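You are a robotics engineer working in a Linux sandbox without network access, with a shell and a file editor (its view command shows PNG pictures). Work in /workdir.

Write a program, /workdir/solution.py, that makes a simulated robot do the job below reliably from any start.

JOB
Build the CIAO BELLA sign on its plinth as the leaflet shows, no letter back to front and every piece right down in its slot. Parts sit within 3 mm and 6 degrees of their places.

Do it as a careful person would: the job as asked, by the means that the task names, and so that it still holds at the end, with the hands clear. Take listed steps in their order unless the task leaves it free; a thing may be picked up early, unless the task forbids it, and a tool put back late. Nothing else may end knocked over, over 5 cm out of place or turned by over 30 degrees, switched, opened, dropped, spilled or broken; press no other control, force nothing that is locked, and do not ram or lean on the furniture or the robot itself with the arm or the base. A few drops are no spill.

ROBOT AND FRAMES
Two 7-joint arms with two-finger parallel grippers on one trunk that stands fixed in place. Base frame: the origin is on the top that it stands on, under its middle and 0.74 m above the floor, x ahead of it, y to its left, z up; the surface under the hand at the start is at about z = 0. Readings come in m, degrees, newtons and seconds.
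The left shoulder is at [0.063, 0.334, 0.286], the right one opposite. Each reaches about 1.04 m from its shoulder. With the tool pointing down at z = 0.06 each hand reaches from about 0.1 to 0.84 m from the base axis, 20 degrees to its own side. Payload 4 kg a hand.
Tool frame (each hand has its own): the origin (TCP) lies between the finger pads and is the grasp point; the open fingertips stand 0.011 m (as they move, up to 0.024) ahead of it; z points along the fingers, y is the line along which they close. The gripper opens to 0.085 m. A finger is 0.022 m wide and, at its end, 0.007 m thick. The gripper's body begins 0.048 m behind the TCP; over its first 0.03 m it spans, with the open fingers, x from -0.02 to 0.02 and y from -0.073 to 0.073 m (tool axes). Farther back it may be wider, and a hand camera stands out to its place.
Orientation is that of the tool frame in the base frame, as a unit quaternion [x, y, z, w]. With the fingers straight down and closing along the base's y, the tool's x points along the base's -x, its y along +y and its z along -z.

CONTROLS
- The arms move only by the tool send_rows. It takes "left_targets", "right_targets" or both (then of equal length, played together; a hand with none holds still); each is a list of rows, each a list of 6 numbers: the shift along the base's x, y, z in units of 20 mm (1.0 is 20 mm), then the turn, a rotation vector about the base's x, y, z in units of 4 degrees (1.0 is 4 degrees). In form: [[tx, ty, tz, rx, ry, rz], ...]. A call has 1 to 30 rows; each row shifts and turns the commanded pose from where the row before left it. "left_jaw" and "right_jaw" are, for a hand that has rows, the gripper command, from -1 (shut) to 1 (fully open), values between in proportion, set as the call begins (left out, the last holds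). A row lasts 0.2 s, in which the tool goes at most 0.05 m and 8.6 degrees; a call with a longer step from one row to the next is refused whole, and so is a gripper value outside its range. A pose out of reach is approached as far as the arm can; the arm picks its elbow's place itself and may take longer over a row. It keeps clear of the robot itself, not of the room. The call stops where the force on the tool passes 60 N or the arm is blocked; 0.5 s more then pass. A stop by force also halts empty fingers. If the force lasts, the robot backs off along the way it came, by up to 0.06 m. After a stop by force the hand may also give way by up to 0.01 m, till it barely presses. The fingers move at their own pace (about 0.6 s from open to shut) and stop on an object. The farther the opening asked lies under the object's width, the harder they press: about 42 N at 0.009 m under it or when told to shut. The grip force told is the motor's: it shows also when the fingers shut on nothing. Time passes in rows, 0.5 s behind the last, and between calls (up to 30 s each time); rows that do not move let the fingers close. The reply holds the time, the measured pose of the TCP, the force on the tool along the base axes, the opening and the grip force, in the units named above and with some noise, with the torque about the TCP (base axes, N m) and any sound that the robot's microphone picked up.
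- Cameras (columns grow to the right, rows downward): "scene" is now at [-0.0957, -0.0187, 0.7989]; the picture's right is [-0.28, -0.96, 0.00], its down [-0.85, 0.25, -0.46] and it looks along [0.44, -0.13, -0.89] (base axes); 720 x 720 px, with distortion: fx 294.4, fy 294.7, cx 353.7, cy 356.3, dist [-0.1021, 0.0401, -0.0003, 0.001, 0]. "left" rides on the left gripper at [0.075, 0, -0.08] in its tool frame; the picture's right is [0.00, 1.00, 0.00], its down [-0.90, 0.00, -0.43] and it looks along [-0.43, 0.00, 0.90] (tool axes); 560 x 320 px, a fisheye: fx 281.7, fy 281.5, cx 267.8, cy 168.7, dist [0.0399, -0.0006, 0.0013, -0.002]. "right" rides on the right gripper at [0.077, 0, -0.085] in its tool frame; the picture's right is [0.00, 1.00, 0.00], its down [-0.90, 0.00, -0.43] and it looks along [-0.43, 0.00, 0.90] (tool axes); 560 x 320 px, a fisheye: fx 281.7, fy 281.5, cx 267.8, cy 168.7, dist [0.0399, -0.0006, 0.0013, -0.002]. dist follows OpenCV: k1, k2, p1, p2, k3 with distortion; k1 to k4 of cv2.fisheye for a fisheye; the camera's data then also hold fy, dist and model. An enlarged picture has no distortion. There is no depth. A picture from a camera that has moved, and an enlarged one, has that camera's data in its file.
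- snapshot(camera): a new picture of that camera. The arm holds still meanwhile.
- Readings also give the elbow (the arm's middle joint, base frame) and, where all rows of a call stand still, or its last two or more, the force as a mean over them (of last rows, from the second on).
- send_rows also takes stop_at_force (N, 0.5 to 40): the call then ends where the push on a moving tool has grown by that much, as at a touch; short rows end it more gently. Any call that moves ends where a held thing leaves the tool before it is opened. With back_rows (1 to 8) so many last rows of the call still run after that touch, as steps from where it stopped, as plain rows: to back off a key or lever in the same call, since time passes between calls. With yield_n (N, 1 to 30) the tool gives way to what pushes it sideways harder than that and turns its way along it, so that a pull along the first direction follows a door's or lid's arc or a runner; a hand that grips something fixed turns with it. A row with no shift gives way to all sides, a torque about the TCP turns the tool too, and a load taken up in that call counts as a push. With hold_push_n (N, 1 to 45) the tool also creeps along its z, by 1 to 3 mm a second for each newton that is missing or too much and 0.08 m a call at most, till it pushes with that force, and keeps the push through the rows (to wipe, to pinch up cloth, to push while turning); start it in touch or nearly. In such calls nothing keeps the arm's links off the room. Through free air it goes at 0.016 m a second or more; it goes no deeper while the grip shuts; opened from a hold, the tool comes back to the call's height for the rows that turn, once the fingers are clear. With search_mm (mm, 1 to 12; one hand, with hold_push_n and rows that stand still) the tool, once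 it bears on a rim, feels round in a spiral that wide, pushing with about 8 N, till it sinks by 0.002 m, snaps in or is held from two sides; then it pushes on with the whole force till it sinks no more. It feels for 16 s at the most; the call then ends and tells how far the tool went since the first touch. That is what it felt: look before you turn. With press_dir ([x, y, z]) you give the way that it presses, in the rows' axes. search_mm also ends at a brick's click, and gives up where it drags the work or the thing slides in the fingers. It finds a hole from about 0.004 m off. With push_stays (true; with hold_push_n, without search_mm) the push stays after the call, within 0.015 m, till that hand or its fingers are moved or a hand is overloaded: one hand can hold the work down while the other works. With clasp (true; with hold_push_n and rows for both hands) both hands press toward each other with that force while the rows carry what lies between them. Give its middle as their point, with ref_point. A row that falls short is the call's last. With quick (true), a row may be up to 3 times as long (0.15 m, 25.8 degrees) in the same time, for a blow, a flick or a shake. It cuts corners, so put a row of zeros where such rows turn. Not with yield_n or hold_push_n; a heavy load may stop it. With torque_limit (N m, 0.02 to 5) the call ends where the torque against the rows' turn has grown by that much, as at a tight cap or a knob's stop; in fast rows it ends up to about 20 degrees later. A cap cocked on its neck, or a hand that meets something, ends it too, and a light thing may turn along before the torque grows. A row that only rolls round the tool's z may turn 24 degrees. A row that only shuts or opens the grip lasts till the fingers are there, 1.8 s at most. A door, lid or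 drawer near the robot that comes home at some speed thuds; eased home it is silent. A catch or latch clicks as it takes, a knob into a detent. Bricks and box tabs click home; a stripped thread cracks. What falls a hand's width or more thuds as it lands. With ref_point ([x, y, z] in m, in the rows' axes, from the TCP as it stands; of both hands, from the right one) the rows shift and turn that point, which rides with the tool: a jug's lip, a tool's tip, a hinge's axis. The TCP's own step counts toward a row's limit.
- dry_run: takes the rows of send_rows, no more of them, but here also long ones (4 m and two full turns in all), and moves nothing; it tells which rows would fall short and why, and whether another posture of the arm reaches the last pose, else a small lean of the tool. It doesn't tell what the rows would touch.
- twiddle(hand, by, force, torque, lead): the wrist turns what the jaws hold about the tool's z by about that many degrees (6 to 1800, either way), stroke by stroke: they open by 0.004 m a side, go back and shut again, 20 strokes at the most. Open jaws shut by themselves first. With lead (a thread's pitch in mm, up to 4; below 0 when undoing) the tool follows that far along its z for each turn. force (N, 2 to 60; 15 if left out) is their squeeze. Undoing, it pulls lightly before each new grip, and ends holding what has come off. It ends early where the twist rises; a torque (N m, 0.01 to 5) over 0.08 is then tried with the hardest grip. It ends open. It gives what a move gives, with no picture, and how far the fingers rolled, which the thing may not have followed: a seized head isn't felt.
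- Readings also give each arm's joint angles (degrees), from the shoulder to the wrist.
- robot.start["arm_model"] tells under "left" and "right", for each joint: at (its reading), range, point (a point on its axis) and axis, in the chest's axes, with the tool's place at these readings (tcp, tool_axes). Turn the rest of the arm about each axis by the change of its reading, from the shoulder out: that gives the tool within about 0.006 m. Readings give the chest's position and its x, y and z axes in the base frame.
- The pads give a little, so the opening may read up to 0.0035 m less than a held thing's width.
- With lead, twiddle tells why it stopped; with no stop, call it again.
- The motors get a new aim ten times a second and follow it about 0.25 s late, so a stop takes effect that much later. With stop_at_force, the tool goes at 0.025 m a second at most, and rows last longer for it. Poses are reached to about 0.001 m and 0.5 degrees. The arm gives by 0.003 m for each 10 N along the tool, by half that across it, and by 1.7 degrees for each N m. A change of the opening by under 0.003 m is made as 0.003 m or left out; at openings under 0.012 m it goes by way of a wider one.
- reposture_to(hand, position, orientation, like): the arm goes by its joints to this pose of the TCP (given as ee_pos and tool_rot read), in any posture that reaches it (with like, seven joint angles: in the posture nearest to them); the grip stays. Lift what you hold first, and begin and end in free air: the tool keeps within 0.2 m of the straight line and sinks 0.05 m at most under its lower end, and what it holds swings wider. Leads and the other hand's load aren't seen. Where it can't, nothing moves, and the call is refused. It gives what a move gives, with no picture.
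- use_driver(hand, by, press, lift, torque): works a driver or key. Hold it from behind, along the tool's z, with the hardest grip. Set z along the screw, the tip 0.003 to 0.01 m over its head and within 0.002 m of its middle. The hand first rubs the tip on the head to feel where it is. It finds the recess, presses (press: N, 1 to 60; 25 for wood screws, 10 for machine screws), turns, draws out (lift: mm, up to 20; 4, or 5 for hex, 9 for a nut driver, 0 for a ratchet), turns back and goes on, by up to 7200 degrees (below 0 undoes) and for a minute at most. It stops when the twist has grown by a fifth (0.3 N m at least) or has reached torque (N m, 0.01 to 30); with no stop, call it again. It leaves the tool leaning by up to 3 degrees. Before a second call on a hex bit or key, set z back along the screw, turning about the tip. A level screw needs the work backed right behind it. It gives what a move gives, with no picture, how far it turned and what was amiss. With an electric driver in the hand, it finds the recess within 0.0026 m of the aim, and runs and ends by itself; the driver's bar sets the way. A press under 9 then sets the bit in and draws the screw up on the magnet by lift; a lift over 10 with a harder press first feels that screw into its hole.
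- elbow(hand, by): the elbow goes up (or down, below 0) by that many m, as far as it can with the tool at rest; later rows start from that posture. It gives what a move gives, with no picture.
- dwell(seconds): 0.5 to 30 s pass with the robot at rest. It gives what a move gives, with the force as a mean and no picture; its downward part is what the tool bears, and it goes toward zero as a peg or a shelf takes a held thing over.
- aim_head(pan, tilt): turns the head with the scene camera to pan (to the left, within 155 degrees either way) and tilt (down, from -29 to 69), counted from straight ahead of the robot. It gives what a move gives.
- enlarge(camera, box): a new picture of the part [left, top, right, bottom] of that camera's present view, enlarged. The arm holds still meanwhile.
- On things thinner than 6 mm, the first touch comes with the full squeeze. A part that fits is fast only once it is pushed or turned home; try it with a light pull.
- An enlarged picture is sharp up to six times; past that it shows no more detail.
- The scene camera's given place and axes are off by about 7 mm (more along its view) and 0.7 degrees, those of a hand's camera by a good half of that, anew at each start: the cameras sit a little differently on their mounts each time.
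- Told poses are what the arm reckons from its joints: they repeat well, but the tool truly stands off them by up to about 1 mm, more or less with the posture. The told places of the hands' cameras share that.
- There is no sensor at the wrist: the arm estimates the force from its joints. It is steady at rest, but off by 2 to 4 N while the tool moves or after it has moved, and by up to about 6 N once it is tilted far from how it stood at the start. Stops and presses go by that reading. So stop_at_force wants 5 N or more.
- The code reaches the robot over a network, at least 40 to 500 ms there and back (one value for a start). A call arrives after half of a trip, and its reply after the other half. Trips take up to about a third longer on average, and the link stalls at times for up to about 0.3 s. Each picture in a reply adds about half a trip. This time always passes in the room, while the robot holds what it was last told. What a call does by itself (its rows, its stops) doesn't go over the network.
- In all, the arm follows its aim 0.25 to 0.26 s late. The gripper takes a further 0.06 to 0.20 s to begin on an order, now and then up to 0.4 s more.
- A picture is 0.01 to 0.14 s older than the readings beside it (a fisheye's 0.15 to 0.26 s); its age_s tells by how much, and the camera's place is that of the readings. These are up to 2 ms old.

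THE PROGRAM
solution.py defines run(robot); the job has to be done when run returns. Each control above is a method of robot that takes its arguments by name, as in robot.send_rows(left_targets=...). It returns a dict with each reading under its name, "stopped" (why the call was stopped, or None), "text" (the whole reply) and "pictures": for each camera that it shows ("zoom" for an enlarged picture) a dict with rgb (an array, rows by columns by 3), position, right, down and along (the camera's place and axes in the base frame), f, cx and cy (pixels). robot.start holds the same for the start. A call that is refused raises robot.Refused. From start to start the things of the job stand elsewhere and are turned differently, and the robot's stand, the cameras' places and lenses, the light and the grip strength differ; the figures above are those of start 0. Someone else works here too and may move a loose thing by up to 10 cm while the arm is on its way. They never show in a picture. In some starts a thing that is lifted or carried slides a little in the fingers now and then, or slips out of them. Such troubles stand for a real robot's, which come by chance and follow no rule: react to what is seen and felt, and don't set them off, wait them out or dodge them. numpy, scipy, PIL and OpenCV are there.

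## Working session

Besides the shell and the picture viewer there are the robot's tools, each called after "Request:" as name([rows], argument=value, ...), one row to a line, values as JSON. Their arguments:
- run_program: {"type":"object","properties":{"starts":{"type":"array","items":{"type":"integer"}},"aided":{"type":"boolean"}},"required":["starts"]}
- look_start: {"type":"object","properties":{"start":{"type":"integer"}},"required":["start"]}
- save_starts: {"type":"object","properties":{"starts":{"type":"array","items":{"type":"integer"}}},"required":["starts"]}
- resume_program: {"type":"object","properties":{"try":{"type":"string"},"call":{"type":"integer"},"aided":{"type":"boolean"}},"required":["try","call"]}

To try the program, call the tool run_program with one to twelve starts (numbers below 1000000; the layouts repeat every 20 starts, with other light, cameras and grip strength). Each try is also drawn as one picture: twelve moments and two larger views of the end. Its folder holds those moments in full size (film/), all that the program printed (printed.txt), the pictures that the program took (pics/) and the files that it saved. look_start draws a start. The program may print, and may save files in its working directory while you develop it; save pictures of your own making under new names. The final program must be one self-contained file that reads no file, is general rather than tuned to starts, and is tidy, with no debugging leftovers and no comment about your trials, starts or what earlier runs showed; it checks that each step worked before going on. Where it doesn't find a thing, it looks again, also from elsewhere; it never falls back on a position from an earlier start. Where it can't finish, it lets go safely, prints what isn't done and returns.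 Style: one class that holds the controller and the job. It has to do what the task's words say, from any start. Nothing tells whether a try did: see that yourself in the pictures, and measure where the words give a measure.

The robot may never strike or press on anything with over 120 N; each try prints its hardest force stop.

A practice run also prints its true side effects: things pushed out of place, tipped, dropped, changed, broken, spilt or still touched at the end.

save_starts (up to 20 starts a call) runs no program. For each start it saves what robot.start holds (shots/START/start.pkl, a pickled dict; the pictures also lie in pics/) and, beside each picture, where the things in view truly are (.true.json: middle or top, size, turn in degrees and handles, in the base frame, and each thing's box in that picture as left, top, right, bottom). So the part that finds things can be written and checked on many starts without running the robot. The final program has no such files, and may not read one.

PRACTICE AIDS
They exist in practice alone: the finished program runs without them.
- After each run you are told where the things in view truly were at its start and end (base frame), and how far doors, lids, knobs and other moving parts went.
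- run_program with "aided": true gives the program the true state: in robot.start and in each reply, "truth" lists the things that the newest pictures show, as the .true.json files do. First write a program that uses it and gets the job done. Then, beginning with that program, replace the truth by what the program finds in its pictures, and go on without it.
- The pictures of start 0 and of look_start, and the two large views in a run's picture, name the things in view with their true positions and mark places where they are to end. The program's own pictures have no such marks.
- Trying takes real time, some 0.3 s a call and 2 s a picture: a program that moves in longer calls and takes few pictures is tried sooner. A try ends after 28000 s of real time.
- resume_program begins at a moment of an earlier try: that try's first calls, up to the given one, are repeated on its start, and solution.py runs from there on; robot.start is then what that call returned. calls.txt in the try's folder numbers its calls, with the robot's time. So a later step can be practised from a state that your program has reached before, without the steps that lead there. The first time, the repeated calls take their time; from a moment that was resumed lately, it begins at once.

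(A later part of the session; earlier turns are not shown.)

View /workdir/runs/013_start6/film.png

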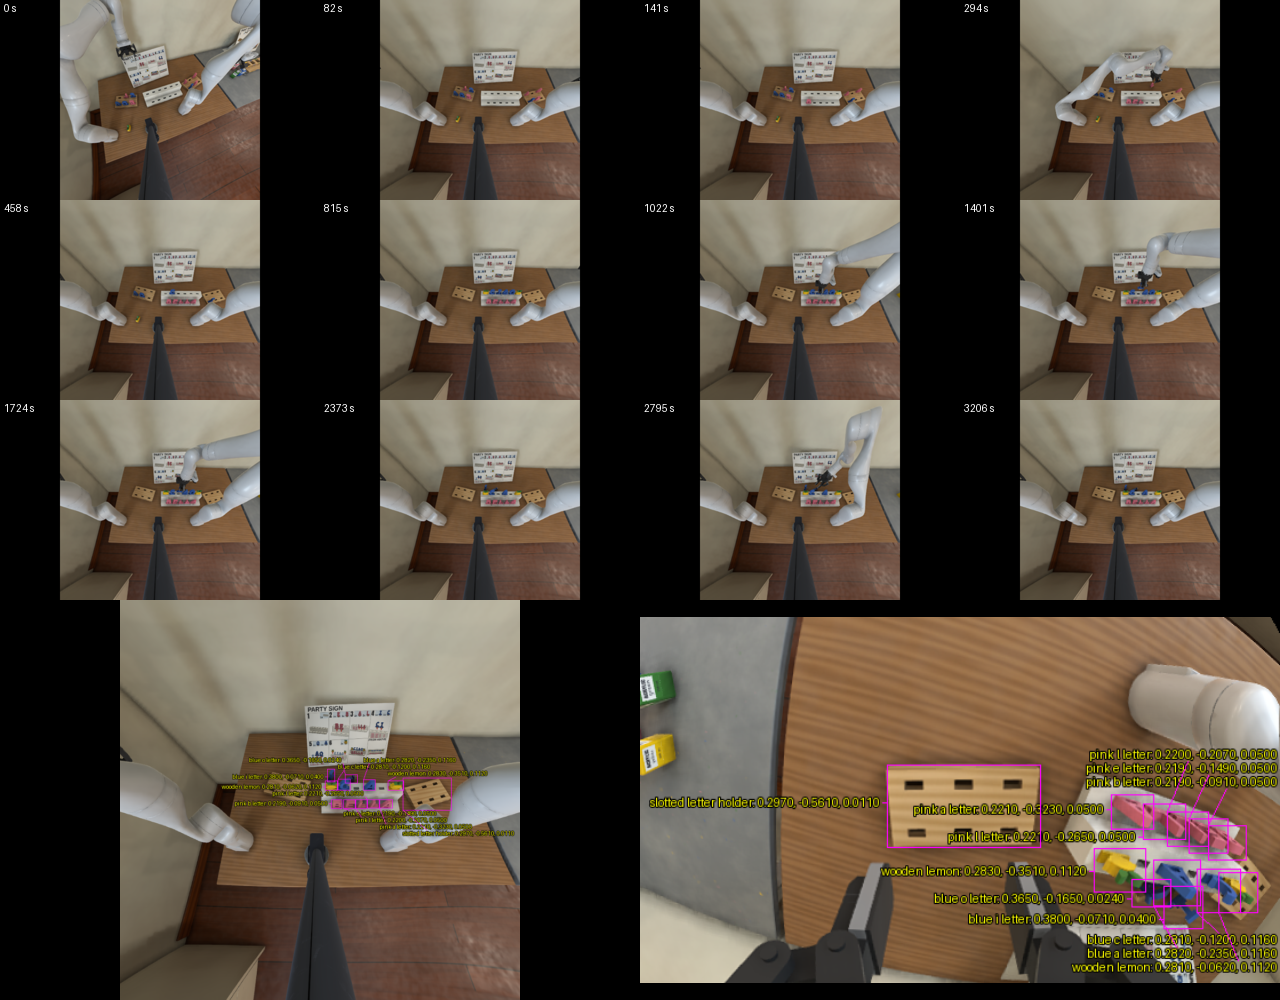

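```bash
cd /workdir; wc -l src/*.py; cat runs/013_start6/log.txt | cut -c1-260 | sed -n 60,260p
```

```text
  629 src/a_geom.py
  266 src/b_motion.py
  341 src/c_vision.py
  227 src/d_search.py
  121 src/e_plan.py
  263 src/f_job.py
 1847 total
[138 249s] reposture left True [ 44. -34.  68.  99.  31.  94. -24.] -> [-65.   0.   0.  98.   0.  82.  18.]
[139 249s] survey (482.0 -164.0 0.0 h-84.0 l0.0) 0.84 (326.0 148.0 0.0 h76.0 l0.0) 0.76 (298.0 -560.0 0.0 h104.0 l0.0) 0.65
[142 258s] APPROACH True pink L (316.0 -485.7 19.4 h-74.6 l0.3) d0.15 s1.00 right lean 0 w16 cost 5.6 (420.0 -350.0 16.0 h-60.0 l0.0) [-34.  14.  -5. 129.   2.  37. -48.]
[143 258s]   loose pink L (316.1 -483.8 21.3 h-74.6 l0.5) d0.03 s1.00 moved [-1.9  0.6  1.9]
[146 262s]   loose pink L (315.6 -484.2 21.7 h-74.7 l0.6) d0.04 s1.00 moved [ 0.3 -0.6  0.4]
[148 265s]   follow  off [-0.4  0.1 -0.2] F [0.2, -0.2, 0.8] w 0.0159 35.7 1.4s
[152 269s]   held d0.07 slid [0.4 1.5 2.2] [0.  1.7 0.2] 
[154 272s]   follow 7 STOP off [ 0.3 -0.3  6.8] F [-0.2, 0.4, 2.0] w 0.0159 36.1 2.2s
[155 272s]   held d0.06 slid [ 0.7 -0.2  0.5] [-0.4  0.4  0.1] 
[160 279s] survey (482.0 -164.0 0.0 h-84.0 l0.0) 0.84 (326.0 148.0 0.0 h76.0 l0.0) 0.76 (298.0 -560.0 0.0 h104.0 l0.0) 0.68
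[163 292s] reposture left True [ 53.  72. -54.  28.  53.  80. -15.] -> [62. 65.  0. 30.  0. 74. -2.]
[164 292s] APPROACH True pink L (420.5 -350.8 16.1 h-60.0 l0.6) d0.06 s0.92 left lean 11 w16 cost 3.3 ('low', 3) [62. 65. -1. 30.  1. 74. -2.]
[165 292s]   loose pink L (419.6 -351.1 17.7 h-59.9 l0.0) d0.03 s1.00 moved [-0.1 -0.9  1.5]
[168 297s]   loose pink L (419.7 -351.6 17.1 h-59.8 l0.1) d0.03 s1.00 moved [ 0.4 -0.2 -0.6]
[170 300s]   follow  off [ 0.1 -0.2 -0.1] F [1.5, 0.7, -1.1] w 0.0159 36.2 1.4s
[175 304s]   held d0.05 slid [-1.  -0.3 -1.6] [-0.1 -0.3 -0.3] in slot (-0.5 0.0 95.6 h-0.5 l0.5) plinth moved [-0.6 -0.4 -1. ] agree [1.   0.92]
[178 307s]   held d0.10 slid [-0.3  0.4  0.3] [0.4 0.3 0. ] in slot (0.3 -0.3 45.7 h0.0 l0.2) plinth moved [-0.1  0.4 -0.1] agree [1.   0.82]
[180 311s]   follow 6  off [ 0.4 -0.4  2.5] F [0.1, 0.9, 3.5] w 0.0159 36.0 1.8s
[181 312s]   follow 10 [0, 0, -1]  off [ 0.3 -0.3  1.8] F [-0.7, 4.4, 10.9] w 0.0159 35.9 1.2s
[183 312s]   held d0.10 slid [ 0.5 -0.4 -0. ] [-0.2 -0.4 -0.4] in slot (0.6 0.3 0.3 h-0.6 l0.7) plinth moved [ 0.5 -0.1  0.2] agree [1.   0.85]
[188 327s] reposture left True [ 45. -35.  68.  99.  32.  95. -29.] -> [-65.   0.   0.  98.   0.  82.  14.]
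[189 327s] survey (482.0 -164.0 0.0 h-84.0 l0.0) 0.84 (326.0 148.0 0.0 h76.0 l0.0) 0.76 (298.0 -560.0 0.0 h104.0 l0.0) 0.68
[192 335s] APPROACH True pink A (353.1 -617.2 19.6 h105.5 l0.2) d0.05 s1.00 right lean 0 w16 cost 6.1 (420.0 -350.0 16.0 h120.0 l0.0) [-39.  26.   7. 108.  -4.  46. -26.]
[193 335s]   loose pink A (352.2 -615.4 21.8 h104.9 l0.3) d0.06 s1.00 moved [2.  0.3 2.1]
[196 339s]   loose pink A (352.0 -615.2 21.1 h105.2 l0.2) d0.06 s1.00 moved [ 0.2  0.2 -0.7]
[198 342s]   follow  off [-0.1 -0.3 -0.4] F [0.4, 0.0, 1.3] w 0.0159 35.7 1.6s
[202 346s]   held d0.07 slid [ 0.4 -1.8  1.4] [-0.1 -0.6  0.4] 
[204 350s]   follow 7 STOP off [-0.4 -0.   5.1] F [0.9, 0.3, 2.1] w 0.0159 36.2 2.3s
[205 350s]   held d0.06 slid [-0.1  0.7  0.3] [ 0.3 -0.2 -0.1] 
[210 356s] survey (482.0 -164.0 0.0 h-84.0 l0.0) 0.84 (326.0 148.0 0.0 h76.0 l0.0) 0.76 (298.0 -560.0 0.0 h104.0 l0.0) 0.74
[213 369s] reposture left True [ 55.  73. -51.  22.  50.  81. -12.] -> [62. 68.  0. 24.  0. 76. -2.]
[214 369s] APPROACH True pink A (418.9 -350.6 16.1 h120.0 l0.5) d0.06 s0.90 left lean 12 w16 cost 3.8 ('low', 4) [62. 68. -1. 24.  1. 76. -2.]
[215 369s]   loose pink A (418.3 -351.4 16.2 h120.0 l0.3) d0.09 s1.00 moved [-0.4  0.9  0.1]
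[218 373s]   loose pink A (418.5 -351.4 16.5 h120.2 l0.3) d0.10 s1.00 moved [-0.1 -0.1  0.3]
[220 376s]   follow  off [ 0.2 -0.   0. ] F [-0.3, 0.4, 1.4] w 0.0159 35.9 1.3s
[225 380s]   held d0.07 slid [ 0.2 -0.1 -0.3] [ 0.2  0.2 -0.1] in slot (0.5 0.0 95.7 h-179.9 l0.5) plinth moved [-0.2 -0.7  0.5] agree [1.   0.91]
[228 383s]   held d0.08 slid [-0.5  0.3  1.6] [ 0.  -0.4 -0.2] in slot (-0.9 -1.0 46.5 h179.7 l0.6) plinth moved [1.4 1.  1.2] agree [1.   0.82]
[230 386s]   follow 6 STOP off [-0.2  0.  17.7] F [1.3, 0.2, -0.8] w 0.0159 35.9 1.2s
[231 386s] stop: stopped in row 3 (left hand): it sank and bears again, or is held from two sides; the commanded pose is now th
[231 389s]   follow 12 [0, 0, -1] 3 STOP off [ -0.1  -0.1 -14.8] F [0.3, 0.1, -0.3] w 0.0159 35.9 3.3s
[233 389s]   held d0.07 slid [ 0.3 -0.3 -1.2] [-0.2  0.2 -0. ] in slot (0.1 0.3 0.3 h180.0 l0.3) plinth moved [-0.7 -0.5 -0.7] agree [0.68 0.75]
[238 405s] reposture left True [10. -5. 72. 99.  5. 82.  9.] -> [-65.   0.   0.  98.   0.  82.  13.]
[239 405s] survey (482.0 -164.0 0.0 h-84.0 l0.0) 0.84 (326.0 148.0 0.0 h76.0 l0.0) 0.77 (298.0 -560.0 0.0 h104.0 l0.0) 0.74
[242 418s] reposture right True [ 32.  39. -35.  92.  25.  57.  -0.] -> [54. 34.  0. 93.  0. 53. 21.]
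[243 418s] APPROACH True blue C (347.7 71.1 19.5 h75.0 l0.2) d0.08 s0.99 right lean 0 w16 cost 1.0 ('high', 1) [53. 34. -1. 93.  1. 53. 20.]
[244 418s]   loose blue C (346.5 71.0 20.9 h75.1 l0.1) d0.09 s0.98 moved [-0.4  1.2  1.3]
[247 422s]   loose blue C (346.9 70.5 21.1 h75.4 l0.8) d0.14 s0.96 moved [-0.4 -0.5  0.2]
[249 424s]   follow  off [ 0.3 -0.  -0. ] F [0.7, 0.1, 0.2] w 0.0159 36.2 1.4s
[253 434s] reposture right True [  72.    4.   31.  115.   -3.   61. -130.] -> [  44.    5.    0.  114.    0.   62. -134.]
[255 434s]   held d0.14 slid [-1.   1.   1.6] [ 0.2 -1.2  0.1] in slot (-0.3 -0.4 97.4 h0.1 l1.2) plinth moved [-0.2  1.5 -0.1] agree [0.97 0.87]
[258 436s]   held d0.16 slid [ 0.  -0.2  0.2] [-0.1 -0.  -0.2] in slot (0.4 -0.7 46.4 h-0.1 l0.4) plinth moved [-0.5 -0.3 -0.1] agree [0.95 0.87]
[260 441s]   follow 6 STOP off [ 0.1 -0.2  3.2] F [0.5, 0.8, 1.3] w 0.0159 36.6 1.9s
[261 442s]   follow 10 [0, 0, -1]  off [ 0.1  1.  -0.4] F [-1.1, -0.7, 10.3] w 0.0159 36.0 1.2s
[263 442s]   held d0.12 slid [ 1.1  0.3 -0.2] [-0.1 -1.3  0.1] in slot (0.2 0.4 0.3 h-0.0 l1.6) plinth moved [0.5 0.1 0.2] agree [1.   0.87]
[268 454s] reposture right True [  16.   -6.   75.  100.    6.   82. -106.] -> [ -65.    0.    0.   98.    0.   82. -100.]
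[269 454s] survey (482.0 -164.0 0.0 h-84.0 l0.0) 0.84 (326.0 148.0 0.0 h76.0 l0.0) 0.82 (298.0 -560.0 0.0 h104.0 l0.0) 0.75
[273 466s] APPROACH True blue I (243.2 -504.7 21.8 h106.6 l0.1) d0.14 s0.78 right lean 0 w16 cost 1.8 ('high', 2) [-34.   9.  12. 135.  -3.  36. 154.]
[274 466s]   loose blue I (242.2 -504.1 21.0 h105.6 l0.1) d0.11 s0.99 moved [ 0.8  0.8 -0.8]
[277 470s]   loose blue I (242.0 -504.7 20.4 h105.6 l0.4) d0.11 s0.98 moved [-0.5  0.3 -0.6]
[279 473s]   follow  off [0.  0.2 0.6] F [1.2, 1.4, 1.1] w 0.0159 35.8 1.4s
[283 481s] reposture right True [ -4.   0. -37. 118.   0.  61.  58.] -> [ 33.  -0.   0. 119.   0.  61.  57.]
[285 481s]   held d0.17 slid [1.  0.2 1.6] [0.1 0.8 0.2] in slot (-0.5 1.2 97.5 h-179.9 l1.0) plinth moved [-0.9 -1.3 -0.2] agree [0.95 0.85]
[288 486s]   held d0.15 slid [ 0.2 -0.2  0.7] [-0.1  0.   0.1] in slot (-0.3 -1.2 47.5 h-179.9 l0.1) plinth moved [ 0.1  0.6 -0.8] agree [0.95 0.82]
[290 490s]   follow 6 STOP off [ 0.  -0.2  4.4] F [1.2, 0.8, 0.9] w 0.0159 35.6 2.0s
[291 491s]   follow 10 [0, 0, -1]  off [ 0.2  0.2 -0.1] F [-0.6, 1.5, 10.0] w 0.0159 35.6 1.2s
[293 491s]   held d0.19 slid [-0.3  0.3 -0.8] [ 0.1 -0.1  0.1] in slot (0.2 0.2 1.1 h-179.7 l0.2) plinth moved [ 0.1 -0.4  0.4] agree [0.95 0.8 ]
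[298 501s] survey (482.0 -164.0 0.0 h-84.0 l0.0) 0.84 (326.0 148.0 0.0 h76.0 l0.0) 0.82 (298.0 -560.0 0.0 h104.0 l0.0) 0.75
[301 513s] reposture right True [ 47.  57. -46.  63.  38.  75. -13.] -> [66. 49.  0. 64.  0. 68.  9.]
[302 513s] APPROACH True blue A (311.4 222.4 18.2 h74.9 l0.2) d0.09 s0.98 right lean 0 w16 cost 1.8 ('high', 3) [65. 49. -1. 64.  1. 68.  9.]
[303 513s]   loose blue A (310.4 221.0 18.8 h75.4 l0.4) d0.04 s0.89 moved [-1.6  0.6  0.7]
[306 518s]   loose blue A (310.4 221.4 20.5 h75.8 l0.4) d0.14 s0.70 moved [0.4 0.1 1.7]
[308 520s]   follow  off [0.5 0.2 0. ] F [0.6, -0.6, 0.0] w 0.0159 35.5 1.6s
[313 526s]   held d0.12 slid [ 0.9 -0.1  1.2] [-0.   0.2 -0.1] in slot (-1.7 -0.4 96.7 h179.6 l0.3) plinth moved [ 0.4 -0.2  0.3] agree [0.93 0.83]
[316 528s]   held d0.13 slid [ 0.   0.5 -0.5] [ 0.2 -0.2 -0.1] in slot (-0.2 -0.4 46.0 h-180.0 l0.5) plinth moved [-0.  -0.7 -0.6] agree [1.   0.81]
[318 533s]   follow 6 STOP off [0.2 0.  2.2] F [0.6, 0.2, 1.7] w 0.0159 36.3 2.0s
[319 534s]   follow 10 [0, 0, -1]  off [ 0.1  0.2 -0.1] F [-0.8, 0.3, 10.0] w 0.0159 35.7 1.1s
[321 534s]   held d0.14 slid [ 0.1 -0.8  0. ] [-0.5  0.1 -0.1] in slot (-0.2 0.1 0.2 h180.0 l0.5) plinth moved [ 0.1  0.9 -0.1] agree [1.   0.72]
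[326 545s] reposture right True [-15.  -2.  50. 100.   1.  82.  68.] -> [-65.   0.   0.  98.   0.  82.  69.]
[327 545s] survey (482.0 -164.0 0.0 h-84.0 l0.0) 0.84 (326.0 148.0 0.0 h76.0 l0.0) 0.85 (298.0 -560.0 0.0 h104.0 l0.0) 0.75
[330 558s] reposture right True [ 44.  45. -37.  80.  29.  64. -10.] -> [65. 40.  0. 81.  0. 59. 10.]
[331 558s] APPROACH True blue O (292.2 156.1 21.0 h75.1 l0.1) d0.08 s0.99 right lean 0 w16 cost 1.8 ('high', 4) [64. 40. -1. 81.  0. 60. 10.]
[332 558s]   loose blue O (292.3 155.9 19.9 h75.1 l0.5) d0.07 s0.98 moved [-0.2 -0.1 -1.1]
[335 562s]   loose blue O (292.2 156.6 20.9 h74.9 l0.4) d0.14 s0.92 moved [0.6 0.3 1. ]
[337 565s]   follow  off [-0.1  0.1 -0.2] F [0.7, 0.2, 0.6] w 0.0159 36.0 1.5s
[342 571s]   held d0.08 slid [-0.  -0.7  0.6] [-0.5  0.  -0. ] in slot (-0.1 2.0 95.0 h179.7 l0.7) plinth moved [ 1.1 -2.1  1.5] agree [0.93 0.81]
[345 573s]   held d0.17 slid [0.7 0.3 0.7] [-0.1  0.5  0.2] in slot (0.1 -2.2 48.1 h-180.0 l0.5) plinth moved [-1.4  2.  -1.3] agree [0.92 0.77]
[348 576s]   held d0.17 slid [ 0.3 -0.2 -0.1] [-0.1 -0.  -0. ] in slot (0.0 0.3 46.2 h180.0 l0.0) plinth moved [-0.3 -0.1 -0.2] agree [0.86 0.77]
[350 580s]   follow 6 STOP off [0.4 0.  3. ] F [1.0, 0.4, 1.1] w 0.0159 35.7 1.9s
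[351 581s]   follow 10 [0, 0, -1]  off [ 0.2  0.3 -0.2] F [-0.7, 1.1, 9.4] w 0.0159 35.1 1.2s
[353 581s]   held d0.15 slid [0.1 0.1 0.3] [-0.  -0.3  0. ] in slot (-0.2 0.5 0.7 h179.9 l0.1) plinth moved [ 0.  -0.1  0.4] agree [0.76 0.64]
[358 591s] reposture right True [-18.  -2.  47. 100.   1.  82.  82.] -> [-65.   0.   0.  98.   0.  82.  83.]
[359 591s] survey (482.0 -164.0 0.0 h-84.0 l0.0) 0.84 (326.0 148.0 0.0 h76.0 l0.0) 0.87 (298.0 -560.0 0.0 h104.0 l0.0) 0.75
[359 591s] travel failed right [89. 38.  0. 90. -0. 52. 71.] [-32.  -1.  33.  99.   1.  82.  83.] (191.8 -612.1 353.8 h18.3 l179.8)
[359 591s] APPROACH False yellow lemon (67.2 174.2 16.7 h159.9 l0.0) d0.14 s0.83 right lean 0 w16 cost 1.2 ('high', 0) [-32.  -1.  33.  99.   1.  82.  83.]
[359 591s] travel failed right [89. 38.  0. 90. -0. 52. 71.] [-32.  -1.  33.  99.   1.  82.  83.] (191.8 -612.1 353.8 h18.3 l179.8)
[359 591s] APPROACH False yellow lemon (67.2 174.2 16.7 h159.9 l0.0) d0.14 s0.83 right lean 0 w16 cost 1.2 ('high', 0) [-32.  -1.  33.  99.   1.  82.  83.]
[362 625s] APPROACH True yellow lemon (67.2 174.2 16.7 h159.9 l0.0) d0.14 s0.83 right lean 0 w16 cost 1.2 ('high', 0) [  92.   38.    5.   91.   -4.   52. -106.]
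[363 625s]   loose yellow lemon (68.2 175.7 17.0 h160.2 l0.3) d0.26 s0.81 moved [-0.4 -1.8  0.4]
[366 630s]   loose yellow lemon (68.4 176.8 15.6 h159.9 l0.7) d0.39 s0.86 moved [ 0.2 -1.1 -1.4]
[368 633s]   follow  off [ 0.3 -0.1  0.2] F [0.0, 0.3, 1.5] w 0.0159 35.8 1.4s
[373 639s]   held d0.18 slid [-1.1 -0.1  0.6] [-0.2  0.1  0.2] in slot (-1.0 -1.1 97.2 h-0.1 l0.3) plinth moved [ 0.5  0.6 -0.1] agree [1.   0.84]
[376 644s]   held d0.16 slid [ 0.3 -0.   0.7] [ 0.  -0.2 -0. ] in slot (0.7 -0.9 46.7 h-0.1 l0.3) plinth moved [-0.3  0.1  0.4] agree [0.94 0.83]
[378 648s]   follow 6 STOP off [-0.3 -0.3  3.2] F [1.1, 0.5, 1.1] w 0.0159 35.7 2.0s
[379 649s]   follow 10 [0, 0, -1]  off [ 0.1  0.3 -0.2] F [-0.4, -0.6, 9.5] w 0.0159 35.6 1.1s
[381 649s]   held d0.23 slid [ 0.5  0.3 -0.3] [ 0.1 -0.4 -0.1] in slot (0.3 0.3 1.0 h-0.2 l0.6) plinth moved [ 0.3 -0.2 -0.3] agree [1.   0.61]
[386 663s] reposture right True [-14.  -2.  50.  99.   1.  82.  35.] -> [-65.   0.   0.  98.   0.  82.  35.]
[387 663s] survey (482.0 -164.0 0.0 h-84.0 l0.0) 0.84 (326.0 148.0 0.0 h76.0 l0.0) 0.87 (298.0 -560.0 0.0 h104.0 l0.0) 0.75
[390 674s] reposture right True [-50.  44.  39. 130. -19.  63.  28.] -> [-78.  38.   0. 129.  -1.  58.  -0.]
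[391 674s] APPROACH True yellow lemon (83.3 -420.6 17.4 h10.9 l0.1) d0.16 s0.86 right lean 45 w50 cost 6.3 (420.0 -350.0 16.0 h180.0 l0.0) [-77.  38.   2. 129.  -1.  58.   1.]
[392 674s]   loose yellow lemon (83.6 -416.6 14.0 h13.2 l0.3) d0.26 s0.93 moved [ 1.1  3.8 -3.4]
[395 678s]   loose yellow lemon (83.5 -420.0 15.7 h11.5 l0.3) d0.16 s0.74 moved [-0.8 -3.2  1.7]
[397 681s]   follow  off [-0.2  0.   0.4] F [-1.2, 3.3, 1.0] w 0.05 35.0 1.4s
[401 691s] reposture right True [  9.  44. -34. 110.  55.  81.  14.] -> [ 31.  38.   0. 111.  42.  65.  29.]
[402 691s]   held d0.16 slid [-0.2 -2.3 -0.7] [-2.4 -0.7  0.2] 
[404 695s]   follow 7 STOP off [ 0.2 -0.   4.3] F [1.7, -1.6, 0.5] w 0.05 35.4 2.5s
[405 695s]   held d0.26 slid [0.2 0.1 0. ] [-1.  -0.4  0. ] 
[410 708s] reposture right True [-24.  -1.  41.  99.   1.  82.  22.] -> [-65.   0.   0.  98.   0.  82.  22.]
[411 708s] survey (482.0 -164.0 0.0 h-84.0 l0.0) 0.84 (326.0 148.0 0.0 h76.0 l0.0) 0.87 (298.0 -560.0 0.0 h104.0 l0.0) 0.75
[414 715s] APPROACH True yellow lemon (420.1 -350.2 16.2 h-179.9 l1.0) d0.26 s0.48 right lean 1 w16 cost 1.5 ('high', 5) [  4.  23.  11. 118.  -8.  39.  13.]
[415 715s]   loose yellow lemon (420.6 -351.0 17.7 h178.9 l0.6) d0.18 s0.79 moved [-0.4  0.8  1.5]
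[418 719s]   loose yellow lemon (420.9 -350.7 16.6 h179.4 l0.5) d0.20 s0.72 moved [-0.3 -0.3 -1.1]
[420 722s]   follow  off [0.3 0.  0.3] F [0.7, 0.2, 0.8] w 0.0159 35.8 1.6s
[425 728s]   held d0.18 slid [ 0.9  0.  -1.2] [-0.2 -0.3 -0.1] in slot (2.2 2.6 92.7 h-0.3 l0.4) plinth moved [-1.2 -2.8  2. ] agree [1.   0.77]
[429 733s]   held d0.18 slid [-0. -0.  0.] [ 0. -0. -0.] in slot (-6.8 -2.5 47.4 h0.5 l0.2) plinth moved [ 7.   2.6 -1. ] agree [0.   0.32]
[433 736s]   held d0.15 slid [-0.1 -0.   0.1] [0. 0. 0.] in slot (6.3 0.9 96.0 h0.0 l0.3) plinth moved [-5.9 -1.6  0.2] agree [1.   0.77]
[436 738s]   held d0.18 slid [-0.4 -0.1  0.4] [0.1 0.1 0. ] in slot (-0.4 0.2 47.1 h0.0 l0.2) plinth moved [-0.3  0.3 -0.4] agree [1.   0.72]
[438 745s]   follow 6 STOP off [ 0.4 -0.1  2.1] F [0.8, 1.3, 2.2] w 0.0159 35.8 2.0s
[439 746s]   follow 10 [0, 0, -1]  off [ 0.1  0.  -0.1] F [-0.7, 1.9, 10.4] w 0.0159 36.5 1.2s
[441 746s]   held d0.24 slid [-1.1  0.1  0.8] [0.  0.7 0. ] in slot (-0.8 0.2 0.8 h0.1 l0.5) plinth moved [-0.1  0.5 -0. ] agree [0.88 0.45]
[446 758s] reposture right True [-30.  -1.  35.  99.   0.  82.  97.] -> [-65.   0.   0.  98.   0.  82.  96.]
[447 758s] survey (257.0 -215.0 0.0 h-92.0 l0.0) 0.43 (482.0 -164.0 0.0 h-84.0 l0.0) 0.84 (326.0 148.0 0.0 h76.0 l0.0) 0.87 (298.0 -560.0 0.0 h104.0 l0.0) 0.75
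[448 758s]   check pink L None (-0.5 0.5 5.6 h0.2 l0.4) d0.11 s0.95
[448 758s]   check pink A None (-0.6 0.8 11.1 h-0.2 l2.6) d0.17 s0.97
[448 758s]   check pink L None (-0.8 0.8 8.7 h-0.1 l0.7) d0.17 s0.95
[448 758s]   check pink E None (-0.2 0.2 4.5 h0.6 l0.8) d0.08 s0.97
[448 758s]   check pink B ('low', 0) (0.3 -0.1 2.6 h0.5 l1.0) d0.08 s0.97
[448 758s]   check blue C None (-0.3 0.2 5.6 h0.2 l0.5) d0.09 s0.97
[448 758s]   check blue A None (-0.8 0.6 7.1 h-0.2 l0.6) d0.08 s0.99
[448 758s]   check blue O None (-0.4 0.5 9.7 h0.5 l4.1) d0.14 s0.99
[448 758s]   check blue I None (-0.3 0.3 6.6 h0.3 l0.3) d0.12 s0.97
[448 758s]   check yellow lemon None (-0.1 0.1 4.6 h0.5 l0.5) d0.10 s0.87
[448 758s]   check yellow lemon None (-0.3 0.5 11.5 h-0.6 l5.1) d0.27 s0.86
[449 758s] survey (257.0 -215.0 0.0 h-92.0 l0.0) 0.43 (482.0 -164.0 0.0 h-84.0 l0.0) 0.84 (326.0 148.0 0.0 h76.0 l0.0) 0.87 (298.0 -560.0 0.0 h104.0 l0.0) 0.75
[449 758s] plans 0 cpu 0 pink E (225.6 -150.3 30.9 h-89.4 l0.8) d0.08 s0.97
[449 758s] Setback: no hand can get at the pink E.
[450 758s] survey (257.0 -215.0 0.0 h-92.0 l0.0) 0.43 (482.0 -164.0 0.0 h-84.0 l0.0) 0.84 (326.0 148.0 0.0 h76.0 l0.0) 0.87 (298.0 -560.0 0.0 h104.0 l0.0) 0.74
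[450 758s] plans 0 cpu 0 pink E (225.6 -150.3 30.9 h-89.4 l0.8) d0.08 s0.97
[450 758s] Setback: no hand can get at the pink E.
[451 758s] survey (257.0 -215.0 0.0 h-92.0 l0.0) 0.43 (482.0 -164.0 0.0 h-84.0 l0.0) 0.84 (326.0 148.0 0.0 h76.0 l0.0) 0.87 (298.0 -560.0 0.0 h104.0 l0.0) 0.75
[451 758s] plans 0 cpu 0 pink E (225.6 -150.3 30.9 h-89.4 l0.8) d0.08 s0.97
[451 758s] Setback: no hand can get at the pink E.
[452 758s] survey (257.0 -215.0 0.0 h-92.0 l0.0) 0.43 (482.0 -164.0 0.0 h-84.0 l0.0) 0.84 (326.0 148.0 0.0 h76.0 l0.0) 0.87 (298.0 -560.0 0.0 h104.0 l0.0) 0.74
[452 758s] plans 0 cpu 0 pink E (225.6 -150.3 30.9 h-89.4 l0.8) d0.08 s0.97
[452 758s] Setback: no hand can get at the pink E.
[453 758s] survey (257.0 -215.0 0.0 h-92.0 l0.0) 0.43 (482.0 -164.0 0.0 h-84.0 l0.0) 0.84 (326.0 148.0 0.0 h76.0 l0.0) 0.87 (298.0 -560.0 0.0 h104.0 l0.0) 0.74
[453 758s] plans 0 cpu 0 pink E (225.6 -150.3 30.9 h-89.4 l0.8) d0.08 s0.97
[453 758s] Setback: no hand can get at the pink E.
[454 758s] survey (257.0 -215.0 0.0 h-92.0 l0.0) 0.43 (482.0 -164.0 0.0 h-84.0 l0.0) 0.84 (326.0 148.0 0.0 h76.0 l0.0) 0.87 (298.0 -560.0 0.0 h104.0 l0.0) 0.75
[454 758s] plans 0 cpu 0 pink E (225.6 -150.3 30.9 h-89.4 l0.8) d0.08 s0.97
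[454 758s] Setback: no hand can get at the pink E.
[455 758s] survey (257.0 -215.0 0.0 h-92.0 l0.0) 0.43 (482.0 -164.0 0.0 h-84.0 l0.0) 0.84 (326.0 148.0 0.0 h76.0 l0.0) 0.87 (298.0 -560.0 0.0 h104.0 l0.0) 0.74
[455 758s] plans 0 cpu 0 pink E (225.6 -150.3 30.9 h-89.4 l0.8) d0.08 s0.97
[455 758s] Setback: no hand can get at the pink E.
[456 758s] survey (257.0 -215.0 0.0 h-92.0 l0.0) 0.43 (482.0 -164.0 0.0 h-84.0 l0.0) 0.84 (326.0 148.0 0.0 h76.0 l0.0) 0.87 (298.0 -560.0 0.0 h104.0 l0.0) 0.74
[456 758s] plans 0 cpu 0 pink E (225.6 -150.3 30.9 h-89.4 l0.8) d0.08 s0.97
[456 758s] Setback: no hand can get at the pink E.
[457 758s] survey (257.0 -215.0 0.0 h-92.0 l0.0) 0.43 (482.0 -164.0 0.0 h-84.0 l0.0) 0.84 (326.0 148.0 0.0 h76.0 l0.0) 0.87 (298.0 -560.0 0.0 h104.0 l0.0) 0.74
[457 758s] plans 0 cpu 0 pink L (226.0 -207.9 32.1 h-89.7 l0.4) d0.11 s0.95
[457 758s] plans 0 cpu 0 pink L (226.3 -265.7 35.2 h-90.0 l0.7) d0.17 s0.95
[457 758s] Setback: no hand can get at the pink L.
[458 758s] survey (257.0 -215.0 0.0 h-92.0 l0.0) 0.43 (482.0 -164.0 0.0 h-84.0 l0.0) 0.84 (326.0 148.0 0.0 h76.0 l0.0) 0.87 (298.0 -560.0 0.0 h104.0 l0.0) 0.75
[458 758s] plans 0 cpu 0 pink L (226.0 -207.9 32.1 h-89.7 l0.4) d0.11 s0.95
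[458 758s] plans 0 cpu 0 pink L (226.3 -265.7 35.2 h-90.0 l0.7) d0.17 s0.95
[458 758s] Setback: no hand can get at the pink L.
[459 758s] survey (257.0 -215.0 0.0 h-92.0 l0.0) 0.43 (482.0 -164.0 0.0 h-84.0 l0.0) 0.84 (326.0 148.0 0.0 h76.0 l0.0) 0.87 (298.0 -560.0 0.0 h104.0 l0.0) 0.75
[459 758s] plans 0 cpu 0 pink L (226.0 -207.9 32.1 h-89.7 l0.4) d0.11 s0.95
[459 758s] plans 0 cpu 0 pink L (226.3 -265.7 35.2 h-90.0 l0.7) d0.17 s0.95
[459 758s] Setback: no hand can get at the pink L.
[460 758s] survey (257.0 -215.0 0.0 h-92.0 l0.0) 0.43 (482.0 -164.0 0.0 h-84.0 l0.0) 0.84 (326.0 148.0 0.0 h76.0 l0.0) 0.87 (298.0 -560.0 0.0 h104.0 l0.0) 0.74
[460 758s] plans 0 cpu 0 pink L (226.0 -207.9 32.1 h-89.7 l0.4) d0.11 s0.95
[460 758s] plans 0 cpu 0 pink L (226.3 -265.7 35.2 h-90.0 l0.7) d0.17 s0.95
[460 758s] Setback: no hand can get at the pink L.
[461 758s] survey (257.0 -215.0 0.0 h-92.0 l0.0) 0.43 (482.0 -164.0 0.0 h-84.0 l0.0) 0.84 (326.0 148.0 0.0 h76.0 l0.0) 0.87 (298.0 -560.0 0.0 h104.0 l0.0) 0.74
[461 758s] plans 0 cpu 0 pink L (226.0 -207.9 32.1 h-89.7 l0.4) d0.11 s0.95
[461 758s] plans 0 cpu 0 pink L (226.3 -265.7 35.2 h-90.0 l0.7) d0.17 s0.95
[461 758s] Setback: no hand can get at the pink L.
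[462 758s] survey (257.0 -215.0 0.0 h-92.0 l0.0) 0.43 (482.0 -164.0 0.0 h-84.0 l0.0) 0.84 (326.0 148.0 0.0 h76.0 l0.0) 0.87 (298.0 -560.0 0.0 h104.0 l0.0) 0.74
[462 758s] plans 0 cpu 0 pink L (226.0 -207.9 32.1 h-89.7 l0.4) d0.11 s0.95
[462 758s] plans 0 cpu 0 pink L (226.3 -265.7 35.2 h-90.0 l0.7) d0.17 s0.95
[462 758s] Setback: no hand can get at the pink L.
[463 758s] survey (257.0 -215.0 0.0 h-92.0 l0.0) 0.43 (482.0 -164.0 0.0 h-84.0 l0.0) 0.84 (326.0 148.0 0.0 h76.0 l0.0) 0.87 (298.0 -560.0 0.0 h104.0 l0.0) 0.74
[463 758s] plans 0 cpu 0 pink L (226.0 -207.9 32.1 h-89.7 l0.4) d0.11 s0.95
[463 758s] plans 0 cpu 0 pink L (226.3 -265.7 35.2 h-90.0 l0.7) d0.17 s0.95
[463 758s] Setback: no hand can get at the pink L.
[464 758s] survey (257.0 -215.0 0.0 h-92.0 l0.0) 0.43 (482.0 -164.0 0.0 h-84.0 l0.0) 0.84 (326.0 148.0 0.0 h76.0 l0.0) 0.87 (298.0 -560.0 0.0 h104.0 l0.0) 0.75
[464 758s] plans 0 cpu 0 pink L (226.0 -207.9 32.1 h-89.7 l0.4) d0.11 s0.95
[464 758s] plans 0 cpu 0 pink L (226.3 -265.7 35.2 h-90.0 l0.7) d0.17 s0.95
[464 758s] Setback: no hand can get at the pink L.
[465 758s] survey (257.0 -215.0 0.0 h-92.0 l0.0) 0.43 (482.0 -164.0 0.0 h-84.0 l0.0) 0.84 (326.0 148.0 0.0 h76.0 l0.0) 0.87 (298.0 -560.0 0.0 h104.0 l0.0) 0.75
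[465 758s] plans 0 cpu 0 pink L (226.0 -207.9 32.1 h-89.7 l0.4) d0.11 s0.95
[465 758s] plans 0 cpu 0 pink L (226.3 -265.7 35.2 h-90.0 l0.7) d0.17 s0.95
```

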